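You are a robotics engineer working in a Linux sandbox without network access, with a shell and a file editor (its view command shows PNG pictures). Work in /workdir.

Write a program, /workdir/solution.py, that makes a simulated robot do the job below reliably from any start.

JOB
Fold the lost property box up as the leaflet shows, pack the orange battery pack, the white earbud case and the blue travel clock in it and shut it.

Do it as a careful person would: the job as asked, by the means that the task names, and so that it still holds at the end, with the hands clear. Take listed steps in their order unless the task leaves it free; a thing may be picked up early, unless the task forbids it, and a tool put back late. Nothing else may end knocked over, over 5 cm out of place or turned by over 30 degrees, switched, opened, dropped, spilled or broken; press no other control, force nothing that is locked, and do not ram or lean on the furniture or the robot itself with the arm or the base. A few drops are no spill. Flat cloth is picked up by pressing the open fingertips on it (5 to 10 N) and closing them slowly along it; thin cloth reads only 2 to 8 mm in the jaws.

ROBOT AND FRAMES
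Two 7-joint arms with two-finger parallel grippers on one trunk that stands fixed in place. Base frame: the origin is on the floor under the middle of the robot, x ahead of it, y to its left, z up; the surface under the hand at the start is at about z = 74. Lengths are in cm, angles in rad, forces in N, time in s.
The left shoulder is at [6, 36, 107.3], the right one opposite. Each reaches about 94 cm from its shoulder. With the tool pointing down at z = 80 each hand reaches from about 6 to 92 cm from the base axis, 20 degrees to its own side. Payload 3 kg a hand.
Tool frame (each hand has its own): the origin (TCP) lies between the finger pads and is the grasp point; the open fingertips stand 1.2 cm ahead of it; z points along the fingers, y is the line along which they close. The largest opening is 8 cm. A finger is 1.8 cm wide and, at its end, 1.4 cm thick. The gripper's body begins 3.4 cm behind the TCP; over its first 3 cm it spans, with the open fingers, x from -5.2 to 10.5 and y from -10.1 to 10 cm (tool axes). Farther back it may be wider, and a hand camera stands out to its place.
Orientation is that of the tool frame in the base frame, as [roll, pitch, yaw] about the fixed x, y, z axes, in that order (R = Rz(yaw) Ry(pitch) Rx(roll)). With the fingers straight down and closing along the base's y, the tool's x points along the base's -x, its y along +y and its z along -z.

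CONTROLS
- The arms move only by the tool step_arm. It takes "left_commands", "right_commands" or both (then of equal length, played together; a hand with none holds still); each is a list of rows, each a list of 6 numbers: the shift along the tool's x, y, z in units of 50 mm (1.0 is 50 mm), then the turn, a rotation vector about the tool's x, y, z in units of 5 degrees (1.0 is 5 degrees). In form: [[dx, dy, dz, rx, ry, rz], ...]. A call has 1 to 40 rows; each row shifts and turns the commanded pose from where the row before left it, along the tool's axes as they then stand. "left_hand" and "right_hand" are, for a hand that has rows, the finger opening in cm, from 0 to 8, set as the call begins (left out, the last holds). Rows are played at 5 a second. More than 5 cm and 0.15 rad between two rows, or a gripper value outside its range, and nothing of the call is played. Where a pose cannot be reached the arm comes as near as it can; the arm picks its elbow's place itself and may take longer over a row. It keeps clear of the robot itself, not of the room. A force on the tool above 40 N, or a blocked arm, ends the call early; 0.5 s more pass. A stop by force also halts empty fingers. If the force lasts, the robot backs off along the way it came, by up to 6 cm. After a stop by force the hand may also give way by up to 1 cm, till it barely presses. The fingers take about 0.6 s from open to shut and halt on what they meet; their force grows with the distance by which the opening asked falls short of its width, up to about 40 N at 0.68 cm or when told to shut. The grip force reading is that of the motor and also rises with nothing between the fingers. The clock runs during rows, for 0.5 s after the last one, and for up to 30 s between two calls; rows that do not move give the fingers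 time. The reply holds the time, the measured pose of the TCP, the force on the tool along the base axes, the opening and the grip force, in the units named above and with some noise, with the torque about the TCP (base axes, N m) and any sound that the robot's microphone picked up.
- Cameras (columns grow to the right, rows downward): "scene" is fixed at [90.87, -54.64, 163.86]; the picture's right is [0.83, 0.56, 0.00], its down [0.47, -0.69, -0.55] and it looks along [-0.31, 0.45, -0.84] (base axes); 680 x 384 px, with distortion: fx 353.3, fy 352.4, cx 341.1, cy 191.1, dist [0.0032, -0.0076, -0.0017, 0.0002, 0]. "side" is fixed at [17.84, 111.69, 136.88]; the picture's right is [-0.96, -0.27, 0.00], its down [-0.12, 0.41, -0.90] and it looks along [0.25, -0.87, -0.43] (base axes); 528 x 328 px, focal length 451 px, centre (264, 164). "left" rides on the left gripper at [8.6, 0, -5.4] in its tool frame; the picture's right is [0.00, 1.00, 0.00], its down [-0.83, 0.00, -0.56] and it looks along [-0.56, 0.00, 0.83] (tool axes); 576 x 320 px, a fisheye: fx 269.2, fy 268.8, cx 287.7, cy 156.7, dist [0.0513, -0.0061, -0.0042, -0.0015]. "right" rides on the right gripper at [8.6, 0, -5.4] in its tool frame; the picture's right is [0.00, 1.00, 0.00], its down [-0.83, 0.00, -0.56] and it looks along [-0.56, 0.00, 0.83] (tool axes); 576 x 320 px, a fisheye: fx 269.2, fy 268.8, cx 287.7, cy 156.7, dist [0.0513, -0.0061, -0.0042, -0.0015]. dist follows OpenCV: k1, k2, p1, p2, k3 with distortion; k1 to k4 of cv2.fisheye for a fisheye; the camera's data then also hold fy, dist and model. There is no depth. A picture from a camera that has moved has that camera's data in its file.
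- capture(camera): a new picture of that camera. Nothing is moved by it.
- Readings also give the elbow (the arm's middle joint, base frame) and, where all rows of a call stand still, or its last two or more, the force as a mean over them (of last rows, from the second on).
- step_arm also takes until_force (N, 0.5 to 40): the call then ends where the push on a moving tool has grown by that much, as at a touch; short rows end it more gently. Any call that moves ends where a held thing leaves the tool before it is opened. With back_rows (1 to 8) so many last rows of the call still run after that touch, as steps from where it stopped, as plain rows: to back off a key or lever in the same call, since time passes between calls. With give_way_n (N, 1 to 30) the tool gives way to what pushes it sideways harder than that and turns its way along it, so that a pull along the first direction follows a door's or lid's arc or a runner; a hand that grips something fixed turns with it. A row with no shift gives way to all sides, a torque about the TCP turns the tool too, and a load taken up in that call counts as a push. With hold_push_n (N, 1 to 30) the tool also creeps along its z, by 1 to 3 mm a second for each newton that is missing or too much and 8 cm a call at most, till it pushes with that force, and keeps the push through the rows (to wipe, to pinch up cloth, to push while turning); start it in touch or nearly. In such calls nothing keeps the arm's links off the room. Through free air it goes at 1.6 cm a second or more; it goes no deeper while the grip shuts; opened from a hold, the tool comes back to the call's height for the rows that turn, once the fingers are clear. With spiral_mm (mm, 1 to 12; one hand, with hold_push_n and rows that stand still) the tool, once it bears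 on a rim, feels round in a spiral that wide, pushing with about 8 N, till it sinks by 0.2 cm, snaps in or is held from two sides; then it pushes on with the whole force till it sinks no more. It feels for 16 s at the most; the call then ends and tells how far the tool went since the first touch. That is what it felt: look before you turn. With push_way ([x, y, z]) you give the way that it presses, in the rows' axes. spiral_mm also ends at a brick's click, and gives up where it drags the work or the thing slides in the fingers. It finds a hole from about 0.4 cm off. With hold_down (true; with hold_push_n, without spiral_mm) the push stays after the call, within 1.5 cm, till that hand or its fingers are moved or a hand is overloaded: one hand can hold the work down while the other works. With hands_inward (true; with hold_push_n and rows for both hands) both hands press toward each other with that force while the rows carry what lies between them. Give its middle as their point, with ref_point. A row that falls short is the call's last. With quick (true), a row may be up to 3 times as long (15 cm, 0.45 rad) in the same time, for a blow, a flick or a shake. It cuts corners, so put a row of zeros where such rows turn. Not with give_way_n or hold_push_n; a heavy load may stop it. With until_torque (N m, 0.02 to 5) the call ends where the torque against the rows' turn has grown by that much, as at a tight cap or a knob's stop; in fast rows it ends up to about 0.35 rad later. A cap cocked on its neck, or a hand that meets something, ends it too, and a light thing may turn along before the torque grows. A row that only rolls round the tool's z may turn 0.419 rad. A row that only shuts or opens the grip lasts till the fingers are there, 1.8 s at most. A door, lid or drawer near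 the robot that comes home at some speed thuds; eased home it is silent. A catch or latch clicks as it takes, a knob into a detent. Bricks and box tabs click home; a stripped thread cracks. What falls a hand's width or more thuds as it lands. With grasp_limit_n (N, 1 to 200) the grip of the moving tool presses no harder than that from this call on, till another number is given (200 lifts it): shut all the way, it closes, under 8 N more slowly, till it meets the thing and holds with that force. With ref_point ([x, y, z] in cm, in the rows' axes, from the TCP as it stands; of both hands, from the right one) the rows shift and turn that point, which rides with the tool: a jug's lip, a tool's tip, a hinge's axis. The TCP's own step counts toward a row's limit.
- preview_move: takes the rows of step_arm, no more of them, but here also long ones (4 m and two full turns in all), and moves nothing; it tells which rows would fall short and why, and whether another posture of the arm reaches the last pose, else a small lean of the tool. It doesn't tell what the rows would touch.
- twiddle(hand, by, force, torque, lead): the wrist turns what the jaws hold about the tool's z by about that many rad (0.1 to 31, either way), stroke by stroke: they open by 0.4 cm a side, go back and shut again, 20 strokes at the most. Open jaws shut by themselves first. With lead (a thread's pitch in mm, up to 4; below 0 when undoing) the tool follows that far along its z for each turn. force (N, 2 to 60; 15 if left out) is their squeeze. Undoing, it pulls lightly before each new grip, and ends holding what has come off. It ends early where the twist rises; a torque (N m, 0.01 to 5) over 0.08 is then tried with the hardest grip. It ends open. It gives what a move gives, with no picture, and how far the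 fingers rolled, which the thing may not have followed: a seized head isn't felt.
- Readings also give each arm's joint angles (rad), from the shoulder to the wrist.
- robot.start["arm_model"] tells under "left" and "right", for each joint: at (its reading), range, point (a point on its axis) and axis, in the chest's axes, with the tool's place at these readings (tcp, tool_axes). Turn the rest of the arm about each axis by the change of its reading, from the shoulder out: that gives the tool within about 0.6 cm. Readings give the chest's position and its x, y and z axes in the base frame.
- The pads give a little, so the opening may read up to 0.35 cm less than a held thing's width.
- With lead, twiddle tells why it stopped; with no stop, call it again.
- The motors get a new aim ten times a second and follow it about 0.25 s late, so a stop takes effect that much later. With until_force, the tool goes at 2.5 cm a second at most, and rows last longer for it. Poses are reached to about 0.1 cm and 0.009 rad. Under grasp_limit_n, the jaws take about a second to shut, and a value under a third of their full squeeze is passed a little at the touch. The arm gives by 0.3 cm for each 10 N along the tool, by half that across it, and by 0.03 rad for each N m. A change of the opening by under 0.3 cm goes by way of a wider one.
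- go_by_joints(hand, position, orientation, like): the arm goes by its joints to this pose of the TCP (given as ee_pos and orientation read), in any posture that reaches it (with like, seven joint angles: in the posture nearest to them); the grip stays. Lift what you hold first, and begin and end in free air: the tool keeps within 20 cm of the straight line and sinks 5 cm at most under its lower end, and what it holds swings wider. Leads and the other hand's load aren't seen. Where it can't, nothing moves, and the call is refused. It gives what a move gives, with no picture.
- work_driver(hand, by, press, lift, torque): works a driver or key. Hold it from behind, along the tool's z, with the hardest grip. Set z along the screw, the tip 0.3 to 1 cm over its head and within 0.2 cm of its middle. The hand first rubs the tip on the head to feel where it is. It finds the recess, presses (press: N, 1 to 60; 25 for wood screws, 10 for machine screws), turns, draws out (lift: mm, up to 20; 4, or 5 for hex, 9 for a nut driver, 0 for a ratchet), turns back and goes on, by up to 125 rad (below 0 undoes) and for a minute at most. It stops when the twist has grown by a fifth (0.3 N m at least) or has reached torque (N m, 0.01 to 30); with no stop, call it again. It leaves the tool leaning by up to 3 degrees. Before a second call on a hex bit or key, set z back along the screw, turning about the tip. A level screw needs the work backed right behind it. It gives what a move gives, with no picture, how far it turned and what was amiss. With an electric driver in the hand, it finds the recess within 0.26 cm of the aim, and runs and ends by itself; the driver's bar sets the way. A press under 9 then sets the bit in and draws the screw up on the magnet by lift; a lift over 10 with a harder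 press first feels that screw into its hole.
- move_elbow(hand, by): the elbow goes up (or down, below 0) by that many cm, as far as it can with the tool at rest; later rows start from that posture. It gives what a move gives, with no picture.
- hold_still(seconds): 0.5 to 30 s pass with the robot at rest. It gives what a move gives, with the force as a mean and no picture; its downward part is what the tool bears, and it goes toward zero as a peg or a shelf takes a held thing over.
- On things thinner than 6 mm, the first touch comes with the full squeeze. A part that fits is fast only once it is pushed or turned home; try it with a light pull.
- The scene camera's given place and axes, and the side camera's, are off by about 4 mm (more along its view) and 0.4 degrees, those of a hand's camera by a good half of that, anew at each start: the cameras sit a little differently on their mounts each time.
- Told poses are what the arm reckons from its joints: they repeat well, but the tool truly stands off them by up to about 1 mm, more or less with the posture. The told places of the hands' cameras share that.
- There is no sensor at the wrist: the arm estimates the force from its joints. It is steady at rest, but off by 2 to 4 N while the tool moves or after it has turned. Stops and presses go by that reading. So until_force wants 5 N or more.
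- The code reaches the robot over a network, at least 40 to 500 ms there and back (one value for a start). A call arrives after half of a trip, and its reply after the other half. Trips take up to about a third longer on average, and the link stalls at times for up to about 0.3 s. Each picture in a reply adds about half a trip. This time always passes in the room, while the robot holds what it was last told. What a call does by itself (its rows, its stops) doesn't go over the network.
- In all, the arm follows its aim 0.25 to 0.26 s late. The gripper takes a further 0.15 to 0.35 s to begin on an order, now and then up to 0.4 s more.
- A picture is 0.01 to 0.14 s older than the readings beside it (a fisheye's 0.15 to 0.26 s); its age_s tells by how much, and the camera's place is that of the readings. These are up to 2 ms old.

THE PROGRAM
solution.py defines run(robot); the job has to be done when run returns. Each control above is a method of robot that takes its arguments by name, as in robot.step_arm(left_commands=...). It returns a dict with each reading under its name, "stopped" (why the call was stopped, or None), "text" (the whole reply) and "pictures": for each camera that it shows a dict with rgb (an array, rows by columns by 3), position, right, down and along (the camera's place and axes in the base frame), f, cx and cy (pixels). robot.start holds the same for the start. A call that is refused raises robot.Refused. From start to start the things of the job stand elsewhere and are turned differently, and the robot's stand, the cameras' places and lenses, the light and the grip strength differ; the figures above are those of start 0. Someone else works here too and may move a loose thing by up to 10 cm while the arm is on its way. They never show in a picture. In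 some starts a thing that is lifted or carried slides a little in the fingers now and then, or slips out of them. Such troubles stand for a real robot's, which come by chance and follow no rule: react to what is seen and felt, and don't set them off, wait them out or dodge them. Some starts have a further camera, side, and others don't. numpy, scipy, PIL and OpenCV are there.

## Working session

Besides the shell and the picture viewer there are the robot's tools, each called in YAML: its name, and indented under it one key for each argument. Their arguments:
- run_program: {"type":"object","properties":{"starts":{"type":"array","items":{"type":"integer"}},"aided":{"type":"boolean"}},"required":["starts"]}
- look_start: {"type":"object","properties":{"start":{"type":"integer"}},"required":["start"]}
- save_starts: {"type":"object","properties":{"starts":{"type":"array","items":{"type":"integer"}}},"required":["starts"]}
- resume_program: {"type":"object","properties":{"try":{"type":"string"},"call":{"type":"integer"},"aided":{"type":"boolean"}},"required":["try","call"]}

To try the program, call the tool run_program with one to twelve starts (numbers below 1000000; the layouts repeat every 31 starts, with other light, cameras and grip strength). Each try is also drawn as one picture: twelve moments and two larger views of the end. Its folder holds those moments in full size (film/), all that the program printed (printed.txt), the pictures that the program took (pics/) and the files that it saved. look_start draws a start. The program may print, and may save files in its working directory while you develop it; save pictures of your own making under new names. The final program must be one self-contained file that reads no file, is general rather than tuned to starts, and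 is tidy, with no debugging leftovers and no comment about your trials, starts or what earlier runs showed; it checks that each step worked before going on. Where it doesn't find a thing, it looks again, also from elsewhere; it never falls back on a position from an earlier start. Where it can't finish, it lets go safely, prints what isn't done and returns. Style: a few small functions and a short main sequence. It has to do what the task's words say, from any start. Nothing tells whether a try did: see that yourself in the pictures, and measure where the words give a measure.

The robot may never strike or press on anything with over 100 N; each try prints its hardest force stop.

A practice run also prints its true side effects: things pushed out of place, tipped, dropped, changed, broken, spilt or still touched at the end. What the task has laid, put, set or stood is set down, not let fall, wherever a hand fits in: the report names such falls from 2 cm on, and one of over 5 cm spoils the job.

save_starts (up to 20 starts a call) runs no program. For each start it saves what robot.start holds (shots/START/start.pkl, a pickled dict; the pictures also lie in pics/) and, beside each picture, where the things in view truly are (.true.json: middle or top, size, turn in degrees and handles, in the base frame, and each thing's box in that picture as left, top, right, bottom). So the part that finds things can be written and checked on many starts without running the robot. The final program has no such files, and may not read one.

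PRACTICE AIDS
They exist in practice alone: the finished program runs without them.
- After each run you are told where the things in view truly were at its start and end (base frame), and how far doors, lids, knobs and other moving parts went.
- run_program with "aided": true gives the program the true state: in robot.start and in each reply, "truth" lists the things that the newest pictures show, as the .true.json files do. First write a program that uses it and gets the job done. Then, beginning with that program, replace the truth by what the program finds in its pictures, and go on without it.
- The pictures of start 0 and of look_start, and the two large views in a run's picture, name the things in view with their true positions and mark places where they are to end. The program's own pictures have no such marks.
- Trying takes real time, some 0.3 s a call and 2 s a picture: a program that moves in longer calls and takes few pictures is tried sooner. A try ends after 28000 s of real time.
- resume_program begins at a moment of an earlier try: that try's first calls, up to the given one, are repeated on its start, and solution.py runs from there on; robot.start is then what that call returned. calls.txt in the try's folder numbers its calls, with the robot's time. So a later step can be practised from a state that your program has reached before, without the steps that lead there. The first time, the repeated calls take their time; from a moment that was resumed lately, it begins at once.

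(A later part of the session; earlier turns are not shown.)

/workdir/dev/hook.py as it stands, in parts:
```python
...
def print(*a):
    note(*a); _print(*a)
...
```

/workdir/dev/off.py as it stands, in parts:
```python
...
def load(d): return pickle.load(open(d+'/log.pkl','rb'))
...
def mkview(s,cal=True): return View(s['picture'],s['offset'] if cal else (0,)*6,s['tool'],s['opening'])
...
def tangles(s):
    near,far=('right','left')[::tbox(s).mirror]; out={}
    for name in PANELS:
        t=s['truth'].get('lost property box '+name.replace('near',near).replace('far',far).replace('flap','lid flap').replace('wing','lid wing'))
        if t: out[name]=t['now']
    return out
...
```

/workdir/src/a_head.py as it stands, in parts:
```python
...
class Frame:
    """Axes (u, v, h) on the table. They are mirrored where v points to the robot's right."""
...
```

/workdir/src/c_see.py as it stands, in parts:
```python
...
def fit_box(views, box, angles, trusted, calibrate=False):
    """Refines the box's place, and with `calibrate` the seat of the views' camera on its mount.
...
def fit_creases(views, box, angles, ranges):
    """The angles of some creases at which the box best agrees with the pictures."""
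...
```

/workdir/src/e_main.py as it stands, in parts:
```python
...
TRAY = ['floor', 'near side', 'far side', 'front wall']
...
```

```bash
cd /workdir && cat src/e_main.py; cat dev/mk.py dev/hook.py
```

```text
# ---------------------------------------------------------------- what is known

TRAY = ['floor', 'near side', 'far side', 'front wall']
COVER = ['back wall', 'lid', 'flap', 'near wing', 'far wing']
PACKING = {'white earbud case': (4.2, 1.8), 'blue travel clock': (-4.0, 1.8), 'orange battery pack': (0, -3.6)}


class Job:
    """The table, the box and the things as they were last seen."""

    def __init__(self, robot):
        self.arms = Arms(robot)
        self.offsets = {hand: np.zeros(6) for hand in HANDS}
        self.angles, self.trusted, self.things = {}, list(PANELS), {}
        self.box = self.edge = self.free = self.views = None

    def take(self, hand):
        return take(self.arms, hand, self.offsets[hand])

    def take_both(self, poses):
        for hand in HANDS:
            self.arms.untwist(hand, 1.6)
        self.arms.both({hand: [self.arms.raised(hand, 15)] for hand in HANDS})
        self.arms.both({hand: [pose] for hand, pose in poses.items()}, grip=8)
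        self.views = [self.take(hand) for hand in HANDS]
        for hand in HANDS:
            self.arms.untwist(hand)
        return self.views

    def look(self, middle=-5):
        """Finds the box anew with the cameras of both hands."""
        for height in (31, 42):
            box = self.box
            self.take_both({box.front: camera_over(box, -6, middle + 17, height), box.back: camera_over(box, -6, middle - 17, height)})
            found, share = fit_box(self.views, box, self.angles, self.trusted)
            if share < 0.7:
                guess = search_box(self.views, self.angles, box.course + np.arange(-40, 41, 4))
                found, share = max((found, share), fit_box(self.views, guess, self.angles, self.trusted), key=lambda fit: fit[1])
            if share > 0.4:
                self.box = found
                return
        raise Unfinished('the box is not to be seen')

    def measure(self, ranges):
        self.angles.update(fit_creases(self.views, self.box, self.angles, ranges))

    def angle(self, name, least=0, most=110):
        self.measure({name: (least, most)})
        return self.angles[name]

    def lid_swing(self, share=1.0):
        """The back wall's angle and that share of the lid's."""
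        self.measure({'back wall': (0, 90), 'lid': (0, 100)})
        return self.angles['back wall'] + self.angles['lid'] * share

    def achieve(self, what, act, done, middle=-5, tries=3):
        """Acts and looks until the look shows that it is done."""
        for n in range(tries):
            try:
                act(n)
            except Trouble as trouble:
                print(f'{what}: {trouble}')
                self.arms.back_off()
            self.look(middle)
            if done():
                return
        raise Unfinished(f'could not {what}')


def survey(job):
    """Finds the blank, the table's edge, the free places on the table and the things."""
    views = []
    for x, y, h in ((37, 28, 48), (54, 22, 42), (46, 36, 44), (44, 16, 50)):
        views += job.take_both({hand: camera_over(BASE, x, y * SIDE[hand], h) for hand in HANDS})
        if len(views) > 2:
            fits = [fit_box(views, search_box(views, {}, course + np.arange(-60, 61, 4)), {}, job.trusted) for course in (90, 270)]
            job.box, share = max(fits, key=lambda fit: fit[1])
            if share > 0.5:
                break
    else:
        raise Unfinished('the flat box is not to be seen')
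    job.edge = find_edge(views[:2], job.box)
    job.free = free_table(views, job.box, job.edge)
    for name in THINGS:
        misfit, middle, course = spot(job, views, name)
        if misfit < 4:
            job.things[name] = Frame(middle, course)


def calibrate(job):
    """Learns how each hand's camera sits on its mount from three views of the flat blank."""
    box = job.box
    places = [{box.front: (u, 12 + turn / 12, h, 15, 180 - turn), box.back: (u, -24 - turn / 12, h, 15, 180 + turn)}
              for u, h, turn in ((-5, 34, 0), (0, 24, 45), (-2, 30, 85))]
    pairs = [job.take_both({hand: camera_over(box, *place) for hand, place in both.items()}) for both in places]
    for hand, views in zip(HANDS, zip(*pairs)):
        if fit_box(views, box, {}, job.trusted, calibrate=True)[1] > 0.7:
            job.offsets[hand] = views[0].offset


# ---------------------------------------------------------------- the things

def spot(job, views, name):
    return min((find_thing(view, name, (job.edge - 2, job.edge + 55), (-80, 80)) for view in views), key=lambda match: match[0])


def nearer_hand(point):
    return 'left' if point[1] > 0 else 'right'


def look_at_thing(job, hand, name, point, height=27):
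    away = point - shoulder(hand)
    beyond = max(0, np.linalg.norm(away) - 68)
    x, y, _ = point - unit(away) * beyond - X * 6
    job.arms.go(hand, job.arms.raised(hand, 15))
    job.arms.go(hand, camera_over(BASE, x, y, height, max(-10, 15 - 1.5 * beyond)), grip=8)
    misfit, middle, course = find_thing(job.take(hand), name, point[0] + vec(-18, 18), point[1] + vec(-18, 18))
    return Frame(middle, course) if misfit < 2 else None


def locate(job, name):
    """Looks for the thing where it was last seen and then all over the table. Returns the hand over it."""
    places = [job.things[name].origin] if name in job.things else []
    places += [BASE.point(job.edge + x, y) for y in (-36, -12, 36, 12, -58, 58) for x in (10, 28)]
    for place in places:
        hand = nearer_hand(place)
        job.arms.aside(*[other for other in HANDS if other != hand])
        for _ in range(4):
            thing = look_at_thing(job, hand, name, place)
            if thing is None:
                break
            job.things[name], moved, place = thing, np.linalg.norm(thing.origin - place), thing.origin
            if moved < 2.5:
                return hand
    raise Unfinished(f'the {name} is not to be seen')


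def pick(job, name):
    """Grips the thing across its width. Returns the hand and the thing's frame."""
    arms, (length, width, _) = job.arms, THINGS[name]
    hand = locate(job, name)
    middle = job.things[name].origin
    cam = wrap(job.things[name].course, 180, 90 if length == width else 180)
    arms.go(hand, leaning_in(hand, middle + Z * 9, cam), leaning_in(hand, middle + Z * 3.2, cam), grip=7.6)
    if arms.go(hand, leaning_in(hand, middle + Z * 0.35, cam), step=0.4, until_force=12):
        raise Trouble(f'the fingers met something beside the {name}')
    if abs(arms.grip(hand, 0, grasp_limit_n=30) - width) > 0.6:
        raise Trouble(f'the {name} is not gripped across its width')
    return hand, Frame(middle, cam)


def move_thing(job, name, goal_of, height):
    """Carries the thing at that height to the frame that `goal_of` gives for the hand, and sets it down."""
    arms = job.arms
    hand, thing = pick(job, name)
    goal, sink = goal_of(hand)
    p, R = turned(arms.aim[hand], thing.origin, Z, wrap(goal.course - thing.course))
    p = p + goal.origin - thing.origin
    arms.go(hand, arms.shifted(hand, Z * 2), step=0.5)
    arms.go(hand, arms.shifted(hand, Z * (height - 2)), (p + Z * height, R), step=2, holding=True)
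    job.things[name] = goal
    if arms.width(hand) < THINGS[name][1] - 1:
        raise Trouble(f'the {name} has slipped out')
    arms.go(hand, (p + Z * 2.5, R))
    arms.go(hand, (p + Z * sink, R), step=0.3, until_force=12)
    arms.grip(hand, arms.width(hand) + 0.9, grasp_limit_n=200)
    arms.go(hand, arms.raised(hand, 12))


def work_place(job):
    """Where the blank is folded: its near side stands out over the table's edge."""
    mirror = job.box.mirror
    return Frame((job.edge + 10, -mirror * (1 + (job.edge - 35) / 4)), 90 * mirror)


def work_area(job):
    """For each cell of the table, how far it is from all that the box and the fingers will sweep."""
    goal, swept = work_place(job), 0
    for share in np.linspace(0, 1, 9):
        swept = swept | footprint(job.box.toward(goal, share), folded({}), PLAN)
    u, v, _ = np.moveaxis((PLAN - goal.origin) @ goal.axes, 2, 0)
    swept |= (u < 14) & (v > -35) & (v < 38) | (u < 18) & (v > -15) & (v < 38)
    return cv2.distanceTransform(1 - swept, cv2.DIST_L2, 5) / PLAN_DENSITY


def parking_place(job, hand, name):
    """The nearest free place outside the work area, with room for the fingers and the hand above them."""
    def widened(cells, x, y):
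        return cv2.dilate(cells.astype(np.uint8), np.ones((x * PLAN_DENSITY, y * PLAN_DENSITY), np.uint8)) > 0

    taken, clutter = ~job.free | (work_area(job) < 0.5), ~job.free & (PLAN[..., 0] > job.edge + 35)
    for other, thing in job.things.items():
        distance = np.linalg.norm(PLAN - thing.origin, axis=2)
        taken |= (distance < THINGS[other][0] / 2 + 1) & (other != name)
        clutter &= distance > 8
    reach = np.linalg.norm(PLAN - shoulder(hand), axis=2)
    cost = np.linalg.norm(PLAN - job.things[name].origin, axis=2) + 5 * np.maximum(0, reach - REACH)
    cost[widened(taken, 10, 9) | widened(clutter, 8, 22) | (reach > REACH + 3)] = np.inf
    if np.isinf(cost.min()):
        raise Unfinished(f'there is no free place for the {name}')
    return Frame(PLAN.reshape(-1, 3)[cost.argmin()], 180), 0.1


def in_the_way(job, name):
    thing, (length, width, _) = job.things[name], THINGS[name]
    corners = np.array([thing.point(u * width / 2, v * length / 2) for u in (-1, 0, 1) for v in (-1, 0, 1)])
    cells = np.round((corners - PLAN[0, 0])[:, :2] * PLAN_DENSITY).astype(int)
    far_out = np.linalg.norm(thing.origin - shoulder(nearer_hand(thing.origin))) > REACH + 3.5
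    return far_out or work_area(job)[cells[:, 0], cells[:, 1]].min() < 0.1


def clear_the_table(job):
    for name in THINGS:
        if name not in job.things:
            locate(job, name)
    for name in THINGS:
        for _ in range(5):
            if not in_the_way(job, name):
                break
            try:
                move_thing(job, name, lambda hand: parking_place(job, hand, name), 3.5)
            except Trouble as trouble:
                print(f'moving the {name} aside: {trouble}')
                job.arms.back_off()
                locate(job, name)
        else:
            raise Unfinished(f'could not move the {name} aside')


def is_packed(job, name):
    middle = job.box.origin
    for view in job.views:
        misfit, place, _ = find_thing(view, name, middle[0] + vec(-12, 12), middle[1] + vec(-12, 12), 0.2)
        if misfit < 3 and np.all(abs((place - middle) @ job.box.axes)[:2] < vec(HALF_U, HALF_V) - 1.5):
            return True
    return False


def pack(job):
    slide_box(job, job.edge + 11, 2)
    for name, (u, v) in PACKING.items():
        def goal_of(hand):
            return Frame(job.box.point(u, v), heading(-job.box.axes[:, 0])), 0.65
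        job.achieve(f'pack the {name}', lambda n: move_thing(job, name, goal_of, 6.5), lambda: is_packed(job, name), 0, 5)


# ---------------------------------------------------------------- the steps of the leaflet

def bring_blank(job):
    goal = work_place(job)
    job.look()
    job.achieve('slide the blank to the edge', lambda n: drag(job.arms, job.box, goal, job.edge),
                lambda: job.box.near(goal, 2, 2) and abs(job.box.origin[0] - goal.origin[0]) < 0.7, tries=7)
    calibrate(job)
    job.look()


def slide_box(job, x, y):
    goal = Frame((x, y * job.box.mirror), 90 * job.box.mirror)

    def act(n):
        job.arms.aside(job.box.back)
        pinch_front(job.arms, job.box)
        carry_box(job.arms, job.box.front, job.box, goal)
        let_go(job.arms, job.box.front)
        job.box = goal

    if not job.box.near(goal, 0.8, 2):
        job.achieve('slide the box', act, lambda: job.box.near(goal, 0.8, 2))


def fold_pair(job, panel, start_far, fold, least, middle):
    """Folds the near and the far side or wing. The far one is first brought off the table."""
    near, far = f'near {panel}', f'far {panel}'

    def lift():
        job.achieve(f'lift the {far}', lambda n: start_far(job.arms, job.box, 4 * n), lambda: job.angle(far) > 6, middle)

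    def act(side, name, n):
        if side > 0 and job.angles[far] <= 6:
            lift()
        fold(job.arms, job.box, side, 160 + 4 * n)
        job.angles[name] = 90

    lift()
    for side, name in ((-1, near), (1, far)):
        job.achieve(f'fold the {name} up', lambda n: act(side, name, n), lambda: job.angle(name) > least, middle)


def fold_sides(job):
    job.trusted = ['front wall', 'inner wall'] + COVER
    fold_pair(job, 'side', start_far_side, fold_side, 84, -5)


def fold_ears(job):
    for side, end, over, least in ((1, -1, 163, 85), (-1, -1, 163, 85), (-1, 1, 147, 76), (1, 1, 147, 76)):
        name = f'{SIDES[side]} {ENDS[end]} ear'
        job.angles[name] = 90
        job.achieve(f'fold the {name} in', lambda n: fold_ear(job.arms, job.box, side, end, over + 5 * n), lambda: job.angle(name) > least)


def fold_front(job):
    def act(n):
        job.arms.aside(job.box.front)
        pinch_side(job.arms, job.box.back, job.box, 1, -1)
        raise_front_wall(job.arms, job.box)
        roll_inner_wall(job.arms, job.box)
        let_go(job.arms, job.box.back)
        job.arms.aside(job.box.back)
        press_tabs_home(job.arms, job.box, both_tabs)

    both_tabs = job.arms.clicks + 2
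    job.trusted = TRAY + COVER
    job.angles.update({name: 90 for name in PANELS if name not in COVER + ['floor']})
    job.achieve('roll the front wall over', act, lambda: job.arms.clicks >= both_tabs)


def to_lid_place(job):
    """Slides the tray to where both hands can work the lid, with the near wing out over the table's edge."""
    slide_box(job, job.edge + 10, np.interp(job.edge, [35, 45, 55], [26, 18, 14]))


def fold_back(job):
    def rise():
        return job.lid_swing(LID / (LID + WALL))

    def raise_wall(n):
        to_lid_place(job)
        raise_back_wall(job.arms, job.box)
        job.angles['back wall'] = 30

    def fold(n):
        if n > 0 and rise() < 18:
            job.achieve('raise the back wall', raise_wall, lambda: rise() > 18, -12)
        fold_flap(job.arms, job.box, rise())
        job.angles.update({'back wall': 0, 'lid': 1, 'flap': 68})

    job.trusted = TRAY
    job.achieve('raise the back wall', raise_wall, lambda: rise() > 18, -12)
    job.achieve('fold the flap', fold, lambda: job.angle('flap') > 55, -12)


def fold_wings(job):
    to_lid_place(job)
    fold_pair(job, 'wing', start_far_wing, fold_wing, 86, -12)


def shut(job):
    def close(n):
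        arms, swing = job.arms, job.lid_swing() if n else 2
        if swing < 55:
            slide_box(job, min(job.edge + 14, 66), 17)
            lift_lid(arms, job.box, max(2, swing))
            swing = 80
        else:
            swing = min(swing - 10, 135)
            arms.go(job.box.back, behind_lid(job.box, swing, 12), behind_lid(job.box, swing, 0.5), grip=0)
        swing_lid(arms, job.box, swing)
        tuck_flap(arms, job.box)
        job.angles.update({'back wall': 88, 'lid': 88, 'flap': 90})

    def is_down(least):
        return job.lid_swing() >= least and max(sticking_out(view, job.box, job.angles) for view in job.views) < 0.02

    job.achieve('close the lid', close, lambda: is_down(168), 0)
    job.achieve('press the lid shut', lambda n: press_lid(job.arms, job.box), lambda: is_down(178), 0)


STEPS = [
    ('finding the box and the things', survey),
    ('making room', clear_the_table),
    ('bringing the blank to the edge', bring_blank),
    ('the sides', fold_sides),
    ('the ears', fold_ears),
    ('the front wall', fold_front),
    ('the back wall and the flap', fold_back),
    ('the wings', fold_wings),
    ('packing', pack),
    ('shutting the lid', shut),
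]


def run(robot):
    job = Job(robot)
    for n, (_, step) in enumerate(STEPS):
        try:
            step(job)
        except (Trouble, Unfinished) as reason:
            print(f'Stopped: {reason}. Not done: ' + ', '.join(what for what, _ in STEPS[n:]) + '.')
            job.arms.back_off()
            return
    print('The box is folded, packed and shut.')
"""mk.py [subst=1] [stop=99] [resume=RUN:STEP] [final=1] -> solution.py"""
import sys,glob,pickle,base64,py_compile,numpy as np
o=dict(a.split('=') for a in sys.argv[1:])
core=''.join(open(f'/workdir/src/{n}.py').read() for n in ('a_head','b_arms','c_see','d_steps','e_main'))
if 'final' not in o:
    res=None
    if 'resume' in o:
        r,st=o['resume'].split(':'); d=glob.glob(f'/workdir/runs/{r}*')[0]
        n,k,state=pickle.load(open(f'{d}/state_{st}.pkl','rb'))
        if int(st)>1: state['free']=None
        res=(n,k,base64.b64encode(pickle.dumps(state)).decode()); print('resume',d,'call',n)
    core+=open('/workdir/dev/hook.py').read().replace('SUBST_FLAG',o.get('subst','0')).replace('RESUME_DATA',repr(res)).replace('STOP_AT',o.get('stop','99'))
open('/workdir/solution.py','w').write(core); py_compile.compile('/workdir/solution.py',doraise=True)


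# ======================= development hook =======================
import pickle, traceback, base64, time, atexit
np.set_printoptions(precision=2, suppress=True, linewidth=200)
SUBST = SUBST_FLAG
RESUME = RESUME_DATA
_print = print
DETAIL = []
def note(*a): DETAIL.append(' '.join(map(str, a)))
def print(*a):
    note(*a); _print(*a)
LOG, SHOTS, TRUTH, COUNT = [], [], {}, [RESUME[0] if RESUME else 0]
_call, _take, _look, _measure, _locate, _packed = Arms.call, Job.take, Job.look, Job.measure, locate, is_packed
def where():
    skip = ('call', 'hcall', 'play', 'go', 'both', 'grip', 'press', '<lambda>', '<module>', 'where', 'achieve', 'run', 'hrun', 'htake', 'hlook', 'take', 'wait', '<listcomp>', 'hlocate', 'take_both')
    return '/'.join(f.name for f in traceback.extract_stack() if 'solution' in f.filename and f.name not in skip)
def hcall(self, name, **a):
    COUNT[0] += 1
    r = _call(self, name, **a)
    LOG.append((COUNT[0], where(), name, a, {k: v for k, v in r.items() if k not in ('pictures', 'text')}))
    TRUTH.update({x['name']: x for x in r.get('truth') or []})
    extra = [l for l in r['text'].split('\n') if l and not l.startswith(('time', 'left_', 'right_', 'chest', 'left joints allow', 'right joints allow')) and 'stops so far' not in l and 'as much as was asked' not in l]
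    if extra and name != 'capture':
        (note if 'left the tool' in extra[0] or extra == ['heard: click, click'] else print)(f'  !![{COUNT[0]}] {where()}:', ' | '.join(extra)[:150])
    return r
Arms.call = hcall
def htake(self, hand):
    TRUTH_BEFORE = None
    v = _take(self, hand)
    SHOTS.append(dict(n=COUNT[0], tag=where(), hand=hand, picture=v.data, tool=self.arms.pose(hand), opening=self.arms.width(hand), offset=self.offsets[hand].copy(),
                      truth=dict(TRUTH), angles=dict(self.angles), trusted=list(self.trusted), edge=self.edge, box=self.box and (self.box.origin, self.box.course)))
    return v
Job.take = htake
def true_box():
    b = TRUTH.get('lost property box')
    return b and Frame(b['centre'], b['yaw'] - 90)
def true_angles(box):
    near, far = ('right', 'left')[::box.mirror]
    out = {}
    for name in PANELS:
        t = TRUTH.get('lost property box ' + name.replace('near', near).replace('far', far).replace('flap', 'lid flap').replace('wing', 'lid wing'))
        if t: out[name] = t['now']
    return out
def short(n): return ''.join(w[0] for w in n.split()).upper() if ' ' in n else n
LASTA = {}
def hlook(self, middle=-5):
    _look(self, middle)
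    t = true_box()
    if t:
        A = true_angles(t); ch = {n: a for n, a in A.items() if abs(a - LASTA.get(n, 0)) > 2}; LASTA.update(ch)
        d = (self.box.origin - t.origin) @ t.axes
        note(f'[{COUNT[0]}] {where()} box={t.origin[:2]},{wrap(t.course):.0f} err={d[:2]},{wrap(self.box.course - t.course):.1f}', *[f'{short(n)}={a:.0f}' for n, a in ch.items()])
        if SUBST and not self.box.near(t, 0.3, 1.5): self.box = t
        if SUBST: self.angles.update(A)
    else:
        note(f'[{COUNT[0]}] {where()} box={self.box.origin[:2]},{wrap(self.box.course):.1f}')
Job.look = hlook
def hmeasure(self, ranges):
    _measure(self, ranges)
    t = true_box(); A = true_angles(t) if t else {}
    note('   ', *[f'{n}: {self.angles[n]}' + (f' ({A[n]:.0f})' if n in A else '') for n in ranges],
         *([np.array([sticking_out(v, self.box, self.angles) for v in self.views]) * 100] if self.angles.get('lid', 0) > 50 else []))
Job.measure = hmeasure
def hlocate(job, name):
    hand = _locate(job, name); t = TRUTH.get(name); f = job.things[name]
    note(f'[{COUNT[0]}] {name[:5]} at {f.origin[:2]},{f.course:.0f}', *([f"err={f.origin[:2] - t['centre'][:2]},{wrap(f.course - t['yaw'], 0, 90):.0f}"] if t else []))
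    return hand
locate = hlocate
def hpacked(job, name):
    got = _packed(job, name); t = TRUTH.get(name)
    if t:
        p = (vec(*t['centre']) - job.box.origin) @ job.box.axes; true = bool(np.all(abs(p[:2]) < 8) and p[2] < 4)
        note(f'   {name[:5]} packed: seen {got} true {true} {p}')
        if SUBST: return true
    return got
is_packed = hpacked
_run = run
def run(robot):
    global STEPS
    def wrapped(n, step):
        def hrun(job):
            if RESUME and n < RESUME[1]: return
            if RESUME and n == RESUME[1]:
                job.__dict__.update(pickle.loads(base64.b64decode(RESUME[2])))
                job.box = Frame(*job.box); job.things = {k: Frame(*v) for k, v in job.things.items()}
            state = {k: v for k, v in job.__dict__.items() if k not in ('arms', 'views')}
            if job.box:
                state.update(box=(job.box.origin, job.box.course), things={k: (v.origin, v.course) for k, v in job.things.items()})
                pickle.dump((COUNT[0], n, state), open(f'state_{n}.pkl', 'wb'))
            if n >= STOP_AT: raise SystemExit
            step(job)
            if n == 0: note('edge', job.edge, 'box', job.box.origin[:2], round(job.box.course), {k[:5]: v.origin[:2] for k, v in job.things.items()})
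        return hrun
    STEPS = [(what, wrapped(n, step)) for n, (what, step) in enumerate(STEPS)]
    if 'left_ee_pos' not in robot.start:
        robot.start = robot.hold_still(seconds=0.5); COUNT[0] += 1
    TRUTH.update({x['name']: x for x in robot.start.get('truth') or []})
    try:
        _run(robot)
    except SystemExit:
        pass
    finally:
        pickle.dump((LOG, SHOTS), open('log.pkl', 'wb'))
        open('detail.txt', 'w').write('\n'.join(DETAIL) + '\n')
```

```bash
cd /workdir && cat runs/039_start4/detail.txt; echo ------; cat runs/039_start3/detail.txt; cat dev/off.py dev/sh.py dev/lg.py; cat tmp/t5.py; ls runs | tail -20
```

```text
edge 45.0 box [65.7  -4.01] 99 {'orang': array([ 78.08, -29.77]), 'white': array([ 55.18, -34.09]), 'blue ': array([61.81, 33.69])}
[17] orang at [ 78.17 -29.72],100 err=[ 0.07 -0.22],-1
[31] white at [ 55.14 -33.95],125 err=[ 0.04 -0.15],-1
moving the white earbud case aside: the white earbud case is not gripped across its width
[49] white at [ 49.09 -41.3 ],121 err=[ 0.09 -0.2 ],-0
[54] white at [ 49.13 -41.3 ],121 err=[ 0.13 -0.2 ],-0
[68] blue  at [61.85 33.71],48 err=[ 0.05 -0.29],0
[83] bring_blank box=[65.6 -3.8],99 err=[ 0.09 -0.2 ],0.1
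[93] bring_blank box=[56.  -3.6],94 err=[ 0.11 -0.25],0.5
[103] bring_blank box=[55.4 -3.5],92 err=[ 0.1  -0.19],0.1
[113] bring_blank box=[55.2 -3.4],91 err=[ 0.07 -0.19],-0.0
[138] bring_blank box=[55.2 -3.4],91 err=[0.15 0.07],-0.5
[154] fold_sides/fold_pair/lift box=[55.6 -3.2],89 err=[0.06 0.13],0.1 FS=12
    far side: 11 (12)
[171] fold_sides/fold_pair box=[55.9 -3. ],88 err=[0.04 0.1 ],-0.7 NS=87 NBE=-12 NFE=-9
    near side: 87 (87)
[188] fold_sides/fold_pair box=[55.8 -3.1],87 err=[0.13 0.06],-0.8 FS=91 FBE=-20 FFE=-26
    far side: 90 (91)
[205] fold_ears box=[56.  -3.1],87 err=[0.12 0.06],-0.8 FS=85 FBE=91
    far back ear: 89 (91)
[222] fold_ears box=[56.1 -3.2],86 err=[0.17 0.09],-0.3 NS=85 NBE=93
    near back ear: 90 (93)
[239] fold_ears box=[56.2 -3.3],86 err=[0.06 0.11],-0.6 NFE=81
    near front ear: 82 (81)
[257] fold_ears box=[56.2 -3.3],86 err=[0.07 0.13],-0.8 FFE=84
    far front ear: 83 (84)
  !![293] fold_front/act/press_tabs_home: heard: click, click | stopped in row 18 (left hand): the force on the tool passed its limit at 42 N (the readings are from after the stop); the comman
roll the front wall over: stopped in row 18 (left hand): the force on the tool passed its limit at 42 N (the readings are from after the stop); the commanded pose is now the measured one
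[305] fold_front box=[56.4 -3.3],85 err=[0.08 0.04],-0.2 FW=90 WT=87 IW=92 NS=89 NBE=90 NFE=90 FS=90 FFE=90
[318] fold_back/raise_wall/to_lid_place/slide_box box=[54.8 18. ],90 err=[ 0.1  -0.03],-0.0
[339] fold_back box=[54.7 17.9],90 err=[0.17 0.08],-0.2 BW=30 lid=2
    back wall: 36 (30) lid: -6 (2)
    back wall: 36 (30) lid: -6 (2)
[358] fold_back box=[54.7 17.9],90 err=[0.14 0.07],-0.1 flap=69
    flap: 67 (69)
[377] fold_wings/fold_pair/lift box=[54.8 17.8],90 err=[0.06 0.07],-0.4 WT=85 IW=94 BW=1 lid=0 FW=8
    far wing: 5 (8)
[397] fold_wings/fold_pair/lift box=[54.7 17.8],90 err=[0.21 0.04],-0.4
    far wing: 4 (9)
[416] fold_wings/fold_pair/lift box=[54.8 17.7],90 err=[0.09 0.01],-0.3
    far wing: 6 (9)
Stopped: could not lift the far wing. Not done: the wings, packing, shutting the lid.
------
edge 35.0 box [58.63 19.98] 96 {'orang': array([ 68.09, -27.77]), 'white': array([ 47.6, -23.7]), 'blue ': array([63.86, 48.08])}
[17] white at [ 47.55 -23.79],13 err=[-0.15  0.11],1
[32] bring_blank box=[58.8 19.8],96 err=[-0.09  0.22],0.4
  !![35] bring_blank/drag: stopped in row 33 (left hand): the force on the tool passed its limit at 40 N (the readings are from after the stop); the commanded pose is now the me
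slide the blank to the edge: stopped in row 33 (left hand): the force on the tool passed its limit at 40 N (the readings are from after the stop); the commanded pose is now the measured one
[47] bring_blank box=[48.8  2.9],91 err=[-0.14  0.02],0.5
[57] bring_blank box=[45.6 -0.7],91 err=[-0.22  0.13],-0.2
[81] bring_blank box=[45.6 -0.7],91 err=[0.07 0.11],-0.4
[97] fold_sides/fold_pair/lift box=[45.8 -0.5],90 err=[0.09 0.2 ],-0.6 FS=11
    far side: 10 (11)
[115] fold_sides/fold_pair box=[46.  -0.4],88 err=[0.07 0.19],0.3 NS=90 NBE=-23 NFE=-15
    near side: 89 (90)
[132] fold_sides/fold_pair box=[45.9 -0.5],87 err=[0.08 0.18],0.2 FS=90 FBE=-22 FFE=-24
    far side: 90 (90)
[150] fold_ears box=[46.1 -0.5],87 err=[0.11 0.18],0.2 FS=85 FBE=92
    far back ear: 90 (92)
[167] fold_ears box=[46.2 -0.5],88 err=[0.16 0.2 ],-0.5 NS=85 NBE=92
    near back ear: 90 (92)
[184] fold_ears box=[46.3 -0.4],88 err=[0.12 0.17],-0.2 NFE=82
    near front ear: 83 (82)
[201] fold_ears box=[46.4 -0.4],88 err=[0.06 0.11],-0.1 FFE=82
    far front ear: 81 (82)
  !![233] fold_front/act/press_tabs_home: heard: click, click
[244] fold_front box=[46.4 -0.2],88 err=[0.07 0.08],0.0 FW=90 WT=90 IW=90 NS=90 NFE=90 FS=90 FFE=90
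[257] fold_back/raise_wall/to_lid_place/slide_box box=[44.9 26. ],90 err=[0.1  0.02],0.3
[278] fold_back box=[45.  25.9],91 err=[0.08 0.11],-0.3 BW=30
    back wall: 32 (30) lid: -1 (1)
    back wall: 32 (30) lid: -1 (1)
[297] fold_back box=[45.1 26. ],91 err=[0.01 0.02],0.1 flap=69
    flap: 68 (69)
[316] fold_wings/fold_pair/lift box=[45.2 25.8],91 err=[0.09 0.09],0.4 BW=2 FW=8
    far wing: 5 (8)
[335] fold_wings/fold_pair/lift box=[45.3 25.8],92 err=[0.03 0.06],-0.2 BW=0
    far wing: 7 (9)
[353] fold_wings/fold_pair box=[44.9 25.6],93 err=[0.04 0.03],0.2 NW=92
    near wing: 91 (92)
[370] fold_wings/fold_pair box=[44.9 25.6],93 err=[0.   0.08],0.1 FW=93
    far wing: 94 (93)
[383] pack/slide_box box=[46.  2.],90 err=[-0.01 -0.  ],0.5
[388] white at [ 47.5 -39.9],180 err=[-0.1  0.1],0
[403] pack box=[46.  2.],90 err=[ 0.   -0.01],0.5
   white packed: seen True true True [4.32 1.87 1.3 ]
[408] blue  at [64.12 47.96],117 err=[0.02 0.06],-0
[423] pack box=[46.  2.],90 err=[-0.01 -0.02],0.5
   blue  packed: seen True true True [-4.08  1.85  1.1 ]
[428] orang at [ 68.19 -28.07],180 err=[-0.01 -0.07],4
[443] pack box=[46.  2.],90 err=[-0.   -0.01],0.5
   orang packed: seen True true True [-0.03 -3.59  1.2 ]
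[456] shut/close/slide_box box=[49. 17.],90 err=[0.01 0.02],0.5
[483] shut box=[49.1 16.9],91 err=[ 0.12 -0.01],0.6 BW=88 lid=89 flap=90 NBE=90 FBE=90
    back wall: 88 (88) lid: 89 (89) [0. 0.]
[494] shut box=[49.1 16.9],91 err=[ 0.06 -0.03],0.7 lid=93 flap=87
    back wall: 87 (88) lid: 93 (93) [0. 0.]
The box is folded, packed and shut.
import sys,json,glob,pickle,time
exec(''.join(open(f'/workdir/src/{n}.py').read() for n in ('a_head','b_arms','c_see','d_steps','e_main')))
np.set_printoptions(precision=2,suppress=True,linewidth=200,legacy='1.25')
EDGES=[35,50,45,35,45,45,45,45,40,45,40,45,45,45,40,45,50,40,55,40,50,45,40,50,40,50,45,50,40,40,45]
def load(d): return pickle.load(open(d+'/log.pkl','rb'))
def startno(d): return int(d.split('start')[-1].split('_')[0])
def mkview(s,cal=True): return View(s['picture'],s['offset'] if cal else (0,)*6,s['tool'],s['opening'])
def tbox(s):
    b=s['truth']['lost property box']; return Frame(b['centre'],b['yaw']-90)
def tangles(s):
    near,far=('right','left')[::tbox(s).mirror]; out={}
    for name in PANELS:
        t=s['truth'].get('lost property box '+name.replace('near',near).replace('far',far).replace('flap','lid flap').replace('wing','lid wing'))
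        if t: out[name]=t['now']
    return out
def bright(rgb): return np.clip(rgb[...,::-1]*(230/np.percentile(rgb,98)),0,255).astype(np.uint8)
def grid_out(ims,cols,f='/workdir/tmp/a.png'):
    H=max(i.shape[0] for i in ims); W=max(i.shape[1] for i in ims)
    ims=[cv2.copyMakeBorder(i,0,H-i.shape[0],0,W-i.shape[1],0) for i in ims]
    while len(ims)%cols: ims.append(ims[0]*0)
    cv2.imwrite(f,np.vstack([np.hstack(ims[i:i+cols]) for i in range(0,len(ims),cols)]))
"""sh.py RUN n1,n2,.. [scale] [overlay]: crops of logged hand pictures around the box"""
exec(open('/workdir/dev/off.py').read())
d=sorted(glob.glob(f'runs/{sys.argv[1]}*'))[0]; L,S=load(d); ns=[int(x) for x in sys.argv[2].split(',')]; sc=float(sys.argv[3]) if len(sys.argv)>3 else 1.5
ims=[]
for n in ns:
    for s in [s for s in S if n-3<=s['n']<=n]:
        v=mkview(s); im=bright(s['picture']['rgb'].astype(float)); box=tbox(s) if 'lost property box' in s['truth'] else Frame(*s['box'])
        P=v.project(box.place(np.array([(u,w,h) for u in (-14,14) for w in (-16,16) for h in (0,6)])))
        x0,y0=np.clip(P.min(0),0,None).astype(int); x1,y1=P.max(0).astype(int)
        if len(sys.argv)>4 and 'f' in sys.argv[4]: x0,y0,x1,y1=0,0,576,320
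        im=cv2.resize(im[y0:y1,x0:x1],None,fx=sc,fy=sc,interpolation=cv2.INTER_CUBIC)
        if len(sys.argv)>4 and 'o' in sys.argv[4]:
            for pts,_,_ in folded(tangles(s) if 'lost property box' in s['truth'] else s['angles']).values():
                for p in (v.project(box.place(pts))-(x0,y0)+.5)*sc-.5: cv2.circle(im,tuple(p.round().astype(int).tolist()),1,(255,0,0),-1)
        cv2.putText(im,f"{s['n']} {s['hand']}",(3,14),0,.5,(0,255,255),1); ims.append(im)
grid_out(ims,2 if len(ims)<=4 or (len(sys.argv)>4 and 'f' in sys.argv[4]) else 4)
"""lg.py RUN FROM TO: tool poses in the box frame, forces, true angles"""
exec(open('/workdir/dev/off.py').read())
d=sorted(glob.glob(f'runs/{sys.argv[1]}*'))[0]; L,S=load(d); a,b=int(sys.argv[2]),int(sys.argv[3]); T={}; last={}
def short(n): return ''.join(w[0] for w in n.split()).upper() if ' ' in n else n
for n,tag,name,args,r in L:
    T.update({x['name']:x for x in r.get('truth') or []})
    if not a<=n<=b or 'left_ee_pos' not in r or name=='capture': continue
    s={'truth':T}
    if 'lost property box' in T: box=tbox(s); A=tangles(s)
    else: x=[q for q in S if q['n']<=n and q['box']][-1]; box=Frame(*x['box']); A={}
    ch={k:v for k,v in A.items() if abs(v-last.get(k,-99))>1}; last.update(ch)
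    out=f"{n} {tag.split('/')[-1][:14]}"
    for h in HANDS:
        if h+'_commands' in args or name!='step_arm':
            R=Rotation.from_euler('xyz',r[h+'_orientation']).as_matrix(); p=(vec(*r[h+'_ee_pos'])+R[:,2]*1.2-box.origin)@box.axes
            out+=f" {h[0]}{p.round(2)} F{(vec(*r[h+'_wrist_force'])@box.axes).round().astype(int)} w={r[h+'_gripper_width']}"
    print(out,*[f'{short(k)}={v:.0f}' for k,v in ch.items()],f'B={box.origin[:2]},{wrap(box.course):.0f}' if ch else '', (r['stopped'] or '')[:40])
exec(open('/workdir/dev/off.py').read())
import multiprocessing as mp
def short(n): return ''.join(w[0] for w in n.split()).upper() if ' ' in n else n
def one(d):
    L,S=load(d); S=[s for s in S if s['tag'].endswith('look') and 'bring' not in s['tag'] and 'slide' not in s['tag'] and 'pack' not in s['tag']]; res=[d]; last={}
    for a,b in zip(S[0::2],S[1::2]):
        V=[mkview(a),mkview(b)]; A=tangles(b); tb=tbox(b)
        box,sh=fit_box(V,Frame(*b['box']),b['angles'],b['trusted'])
        out=f"{b['n']} {b['tag'][5:9]}"
        ch=[n for n in A if abs(A[n]-last.get(n,0))>5 and n not in ('wall top','inner wall') and A[n]>-1]; last=A
        G=dict(b['angles'])
        if b['tag'][:9] in ('fold_back','fold_wing','shut/look'):
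            t=time.time(); r=fit_creases(V,box,G,{'back wall':(0,90),'lid':(0,100)}); G.update(r)
            out+=f" {A['back wall']:.0f}+{A['lid']:.0f}/{r['back wall']}+{r['lid']}"
            ch=[n for n in ch if n not in r and not 'shut' in b['tag']]
        for name in ch:
            out+=f" {short(name)} {A[name]:.0f}/{fit_creases(V,box,G,{name:(0,110)})[name]}"
        res.append(out)
    return ' | '.join(res)
with mp.Pool(2) as p:
    for r in p.imap(one,[d for a in sys.argv[1:] for d in sorted(glob.glob(f'runs/{a}*'))]): print(r)
033_start56
033_start58
033_start60
034_start0
035_start0
036_start1
036_start12
036_start18
037_start1
037_start12
037_start18
037_start3
038_start1
038_start12
038_start18
038_start3
039_start25
039_start26
039_start3
039_start4
```

```bash
cd /workdir && python3 dev/sh.py 039_start4 377,416 1.6 f && cp tmp/a.png tmp/b.png
```

```text
(no output)
```

View /workdir/tmp/b.png

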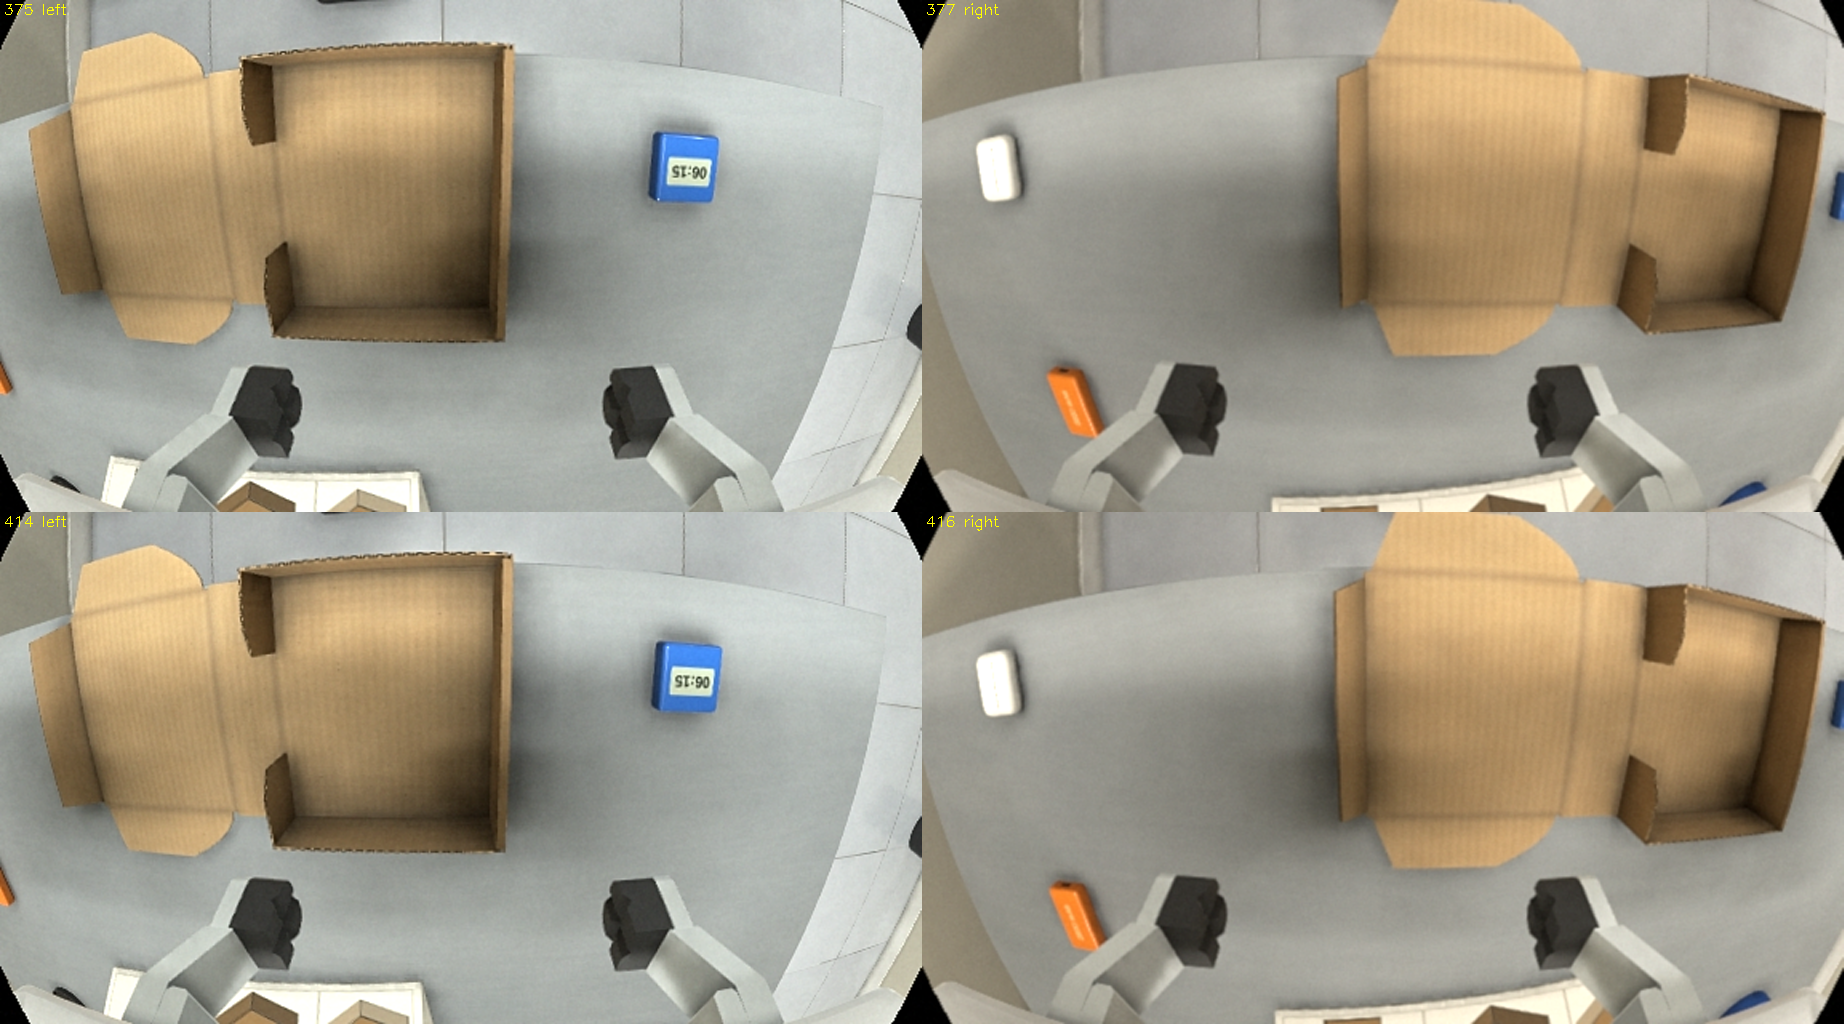

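```bash
cd /workdir && python3 dev/lg.py 039_start4 280 298; python3 dev/lg.py 039_start3 226 236;  grep -h "press_tabs_home" runs/038*/detail.txt runs/039*/detail.txt | cut -c1-150; cat > tmp/t6.py <<'E'
exec(open('/workdir/dev/off.py').read())
import multiprocessing as mp
def one(d):
    L,S=load(d); res=[d]
    S=[s for s in S if ('fold_wings' in s['tag'] and 'lift' in s['tag']) or (s['tag'].startswith('fold_back/look') and s['angles'].get('flap',0)>50)]
    for a,b in zip(S[0::2],S[1::2]):
        V=[mkview(a),mkview(b)]; A=tangles(b); G=dict(b['angles']); G['far wing']=0
        out=f"{b['n']} true {A['far wing']:.0f} bw {A['back wall']:.1f} lid {A['lid']:.1f}:"
        for tr in (TRAY, TRAY+['near wing'], TRAY+['near wing','lid','flap','back wall'], ['near wing','lid','flap','back wall','floor']):
            box,sh=fit_box(V,Frame(*b['box']),G,tr)
            out+=f" {fit_creases(V,box,G,{'far wing':(0,110)})['far wing']}"
        res.append(out)
    return '\n  '.join(res)
with mp.Pool(2) as p:
    for r in p.imap(one,[d for a in sys.argv[1:] for d in sorted(glob.glob(f'runs/{a}*'))]): print(r)
E
python3 tmp/t6.py 038 039
```

```text
280 roll_inner_wal l[-1.    7.13  2.07] F[ 0 -2  1] w=3.39 FW=89 WT=99 IW=42 BW=0 lid=0 flap=0 NS=90 NW=0 NBE=90 NFE=90 FS=90 FW=1 FBE=91 FFE=90 B=[56.2 -3.1],85 
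281 roll_inner_wal l[-0.94  7.4   1.91] F[0 0 1] w=2.63 IW=53 B=[56.2 -3. ],85 
282 roll_inner_wal l[-0.87  7.72  1.92] F[-2 -1 -4] w=1.82 IW=63 B=[56.2 -3. ],85 
283 roll_inner_wal l[-0.96  7.85  1.92] F[ 0 -4  0] w=1.34 WT=86 IW=82 B=[56.2 -2.9],85 
284 roll_inner_wal l[-1.01  8.2   1.87] F[0 0 0] w=0.62 WT=74 IW=106 NS=89 B=[56.2 -3.1],85 
285 let_go r[ 9.66 -5.84  3.18] F[1 0 0] w=3.95  
286 let_go r[ 9.71 -5.75 10.85] F[ 0 -1  0] w=3.95  
287 aside r[ -4.58 -41.54  23.99] F[ 1 -1 -1] w=3.95  
288 press_tabs_hom l[-0.99  8.18  1.85] F[0 0 0] w=0.62  
289 press_tabs_hom l[-1.02  8.21  1.82] F[-10   5  33] w=0.62 FW=90 WT=78 IW=103 B=[56.3 -3.2],85 
290 press_tabs_hom l[-1.01  8.21  1.81] F[-5  2 20] w=0.62 WT=79 IW=101 B=[56.3 -3.2],85 
291 press_tabs_hom l[-1.    8.2   1.81] F[-5  1 19] w=0.62  
292 press_tabs_hom l[-0.99  8.2   1.8 ] F[-5  2 18] w=0.62  
293 press_tabs_hom l[-0.99  8.25  1.73] F[-2  1  2] w=0.62 WT=88 IW=92 B=[56.4 -3.3],85 stopped in row 18 (left hand): the force
294 back_off l[-0.99  8.33  1.63] F[ 0 -1 -1] w=2.52  
295 back_off l[-1.04  8.33  6.65] F[0 0 0] w=2.52  
296 back_off l[-1.04  8.29 13.74] F[-2  1 -4] w=2.52  
297 back_off r[ -4.79 -41.35  23.96] F[-1 -1 -1] w=4.87  
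298 back_off r[ -4.81 -41.31  28.92] F[-1  1  0] w=4.87  
226 roll_inner_wal l[-1.08  7.74  1.89] F[ 1  0 -1] w=1.81 FW=89 WT=99 IW=64 BW=0 lid=0 flap=0 NS=90 NW=0 NBE=92 NFE=90 FS=90 FW=1 FBE=92 FFE=90 B=[46.5 -0.2],87 
227 roll_inner_wal l[-1.02  7.85  1.99] F[ 2 -4  0] w=1.45 WT=90 IW=77 B=[46.3 -0.1],87 
228 roll_inner_wal l[-0.99  8.23  1.94] F[ 1 -3  0] w=0.63 WT=79 IW=102 B=[46.4 -0.3],88 
229 let_go r[ 9.6  -5.83  3.15] F[0 1 2] w=3.97  
230 let_go r[ 9.56 -5.79 10.9 ] F[-1  3  2] w=3.97  
231 aside r[  3.14 -43.81  23.92] F[0 1 0] w=3.97  
232 press_tabs_hom l[-1.    8.17  1.93] F[2 0 0] w=0.63  
233 press_tabs_hom l[-0.93  8.26  0.82] F[ 1  1 11] w=0.65 WT=90 IW=90 B=[46.4 -0.3],88 
234 press_tabs_hom l[-0.96  8.26  0.92] F[ 0  3 -2] w=0.65  
235 let_go l[-0.97  8.24  0.92] F[ 2  2 -2] w=3.04  
236 let_go l[-0.98  8.24 10.82] F[ 0  1 -1] w=3.04  
  !![230] fold_front/act/press_tabs_home: heard: click, click
  !![228] fold_front/act/press_tabs_home: heard: click, click | stopped in row 17 (right hand): the force on the tool passed its limit at 40 N (the re
  !![258] fold_front/act/press_tabs_home: heard: click, click
  !![251] fold_front/act/press_tabs_home: heard: click, click
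  !![240] fold_front/act/press_tabs_home: heard: click, click
  !![227] fold_front/act/press_tabs_home: heard: click, click
  !![233] fold_front/act/press_tabs_home: heard: click, click
  !![293] fold_front/act/press_tabs_home: heard: click, click | stopped in row 18 (left hand): the force on the tool passed its limit at 42 N (the rea
runs/038_start1
  292 true 1 bw 28.7 lid 2.7: 123 123 123 123
runs/038_start12
  294 true 1 bw 24.7 lid 2.0: 123 123 123 123
runs/038_start18
  320 true 1 bw 29.1 lid 2.7: 123 123 123 123
runs/038_start3
  314 true 1 bw 30.1 lid 1.3: 123 123 123 123
runs/039_start25
  302 true 1 bw 27.7 lid 3.8: 11 14 12 12
  321 true 8 bw 0.1 lid 1.7: 13 15 14 13
runs/039_start26
  289 true 1 bw 30.4 lid 0.6: 12 14 10 8
  308 true 8 bw 1.8 lid -0.0: 11 12 11 10
runs/039_start3
  297 true 1 bw 30.2 lid 0.4: 9 11 11 11
  316 true 8 bw 2.2 lid -0.1: 5 6 6 6
  335 true 9 bw 0.1 lid -0.0: 7 7 8 8
runs/039_start4
  358 true 1 bw 30.1 lid 1.4: 3 9 6 6
  377 true 8 bw 0.6 lid 0.0: 5 9 8 8
  396 true 9 bw 0.1 lid 0.0: 4 10 10 10
  416 true 9 bw 0.1 lid -0.0: 6 9 8 9
```

```bash
cd /workdir && cat > tmp/t7.py <<'E'
exec(open('/workdir/dev/off.py').read())
for d in [d for a in sys.argv[1:] for d in sorted(glob.glob(f'runs/{a}*'))]:
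    L,S=load(d); T={}; print(d)
    idx=[i for i,l in enumerate(L) if 'press_tabs' in l[1] and 'let_go' not in l[1]]
    for i,(n,tag,name,args,r) in enumerate(L):
        T.update({x['name']:x for x in r.get('truth') or []})
        if i in idx and name=='step_arm':
            h='left' if 'left_commands' in args else 'right'; s={'truth':T}; A=tangles(s) if T else {}
            print('  ',n,f"h={r[h+'_ee_pos'][2]-75.2:.2f} Fz={r[h+'_wrist_force'][2]:.0f} w={r[h+'_gripper_width']} g={r[h+'_grasp_force']}",*[f"{A[k]:.0f}" for k in ('front wall','wall top','inner wall') if k in A],(r['stopped'] or '')[:20])
E
python3 tmp/t7.py 038 039
```

```text
runs/038_start1
   229 h=1.89 Fz=-0 w=0.62 g=35.6 90 77 104 
   230 h=0.75 Fz=13 w=0.66 g=4.8 90 93 87 
   231 h=1.00 Fz=-1 w=0.64 g=4.6 90 93 87 
runs/038_start12
   227 h=1.97 Fz=4 w=0.61 g=33.2 90 73 107 
   228 h=0.76 Fz=1 w=0.65 g=4.3 90 92 88 stopped in row 17 (r
runs/038_start18
   257 h=1.88 Fz=2 w=0.62 g=17.2 90 75 105 
   258 h=1.20 Fz=22 w=0.65 g=17.2 90 88 93 
   259 h=1.18 Fz=4 w=0.62 g=17.6 90 88 93 
runs/038_start3
   250 h=1.87 Fz=-1 w=0.63 g=18.6 90 77 104 
   251 h=0.85 Fz=16 w=0.63 g=18.0 90 90 90 
   252 h=0.94 Fz=-0 w=0.63 g=18.1 90 90 90 
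runs/039_start25
   239 h=1.95 Fz=5 w=0.63 g=18.4 90 75 105 
   240 h=1.35 Fz=23 w=0.63 g=18.2 90 88 93 
   241 h=1.34 Fz=10 w=0.63 g=18.5 90 88 93 
runs/039_start26
   226 h=1.97 Fz=3 w=0.62 g=25.2 90 77 104 
   227 h=1.40 Fz=27 w=0.64 g=25.7 90 88 93 
   228 h=1.40 Fz=13 w=0.62 g=25.3 90 88 93 
runs/039_start3
   232 h=1.93 Fz=-0 w=0.63 g=17.3 90 79 101 
   233 h=0.82 Fz=11 w=0.65 g=5.6 90 90 90 
   234 h=0.92 Fz=-2 w=0.65 g=5.6 90 90 90 
runs/039_start4
   288 h=1.85 Fz=0 w=0.62 g=35.1 90 74 106 
   289 h=1.82 Fz=33 w=0.62 g=34.8 90 78 103 
   290 h=1.81 Fz=20 w=0.62 g=35.6 90 79 101 
   291 h=1.81 Fz=19 w=0.62 g=34.9 90 79 101 
   292 h=1.80 Fz=18 w=0.62 g=35.3 90 80 101 
   293 h=1.73 Fz=2 w=0.62 g=35.0 90 88 92 stopped in row 18 (l
```

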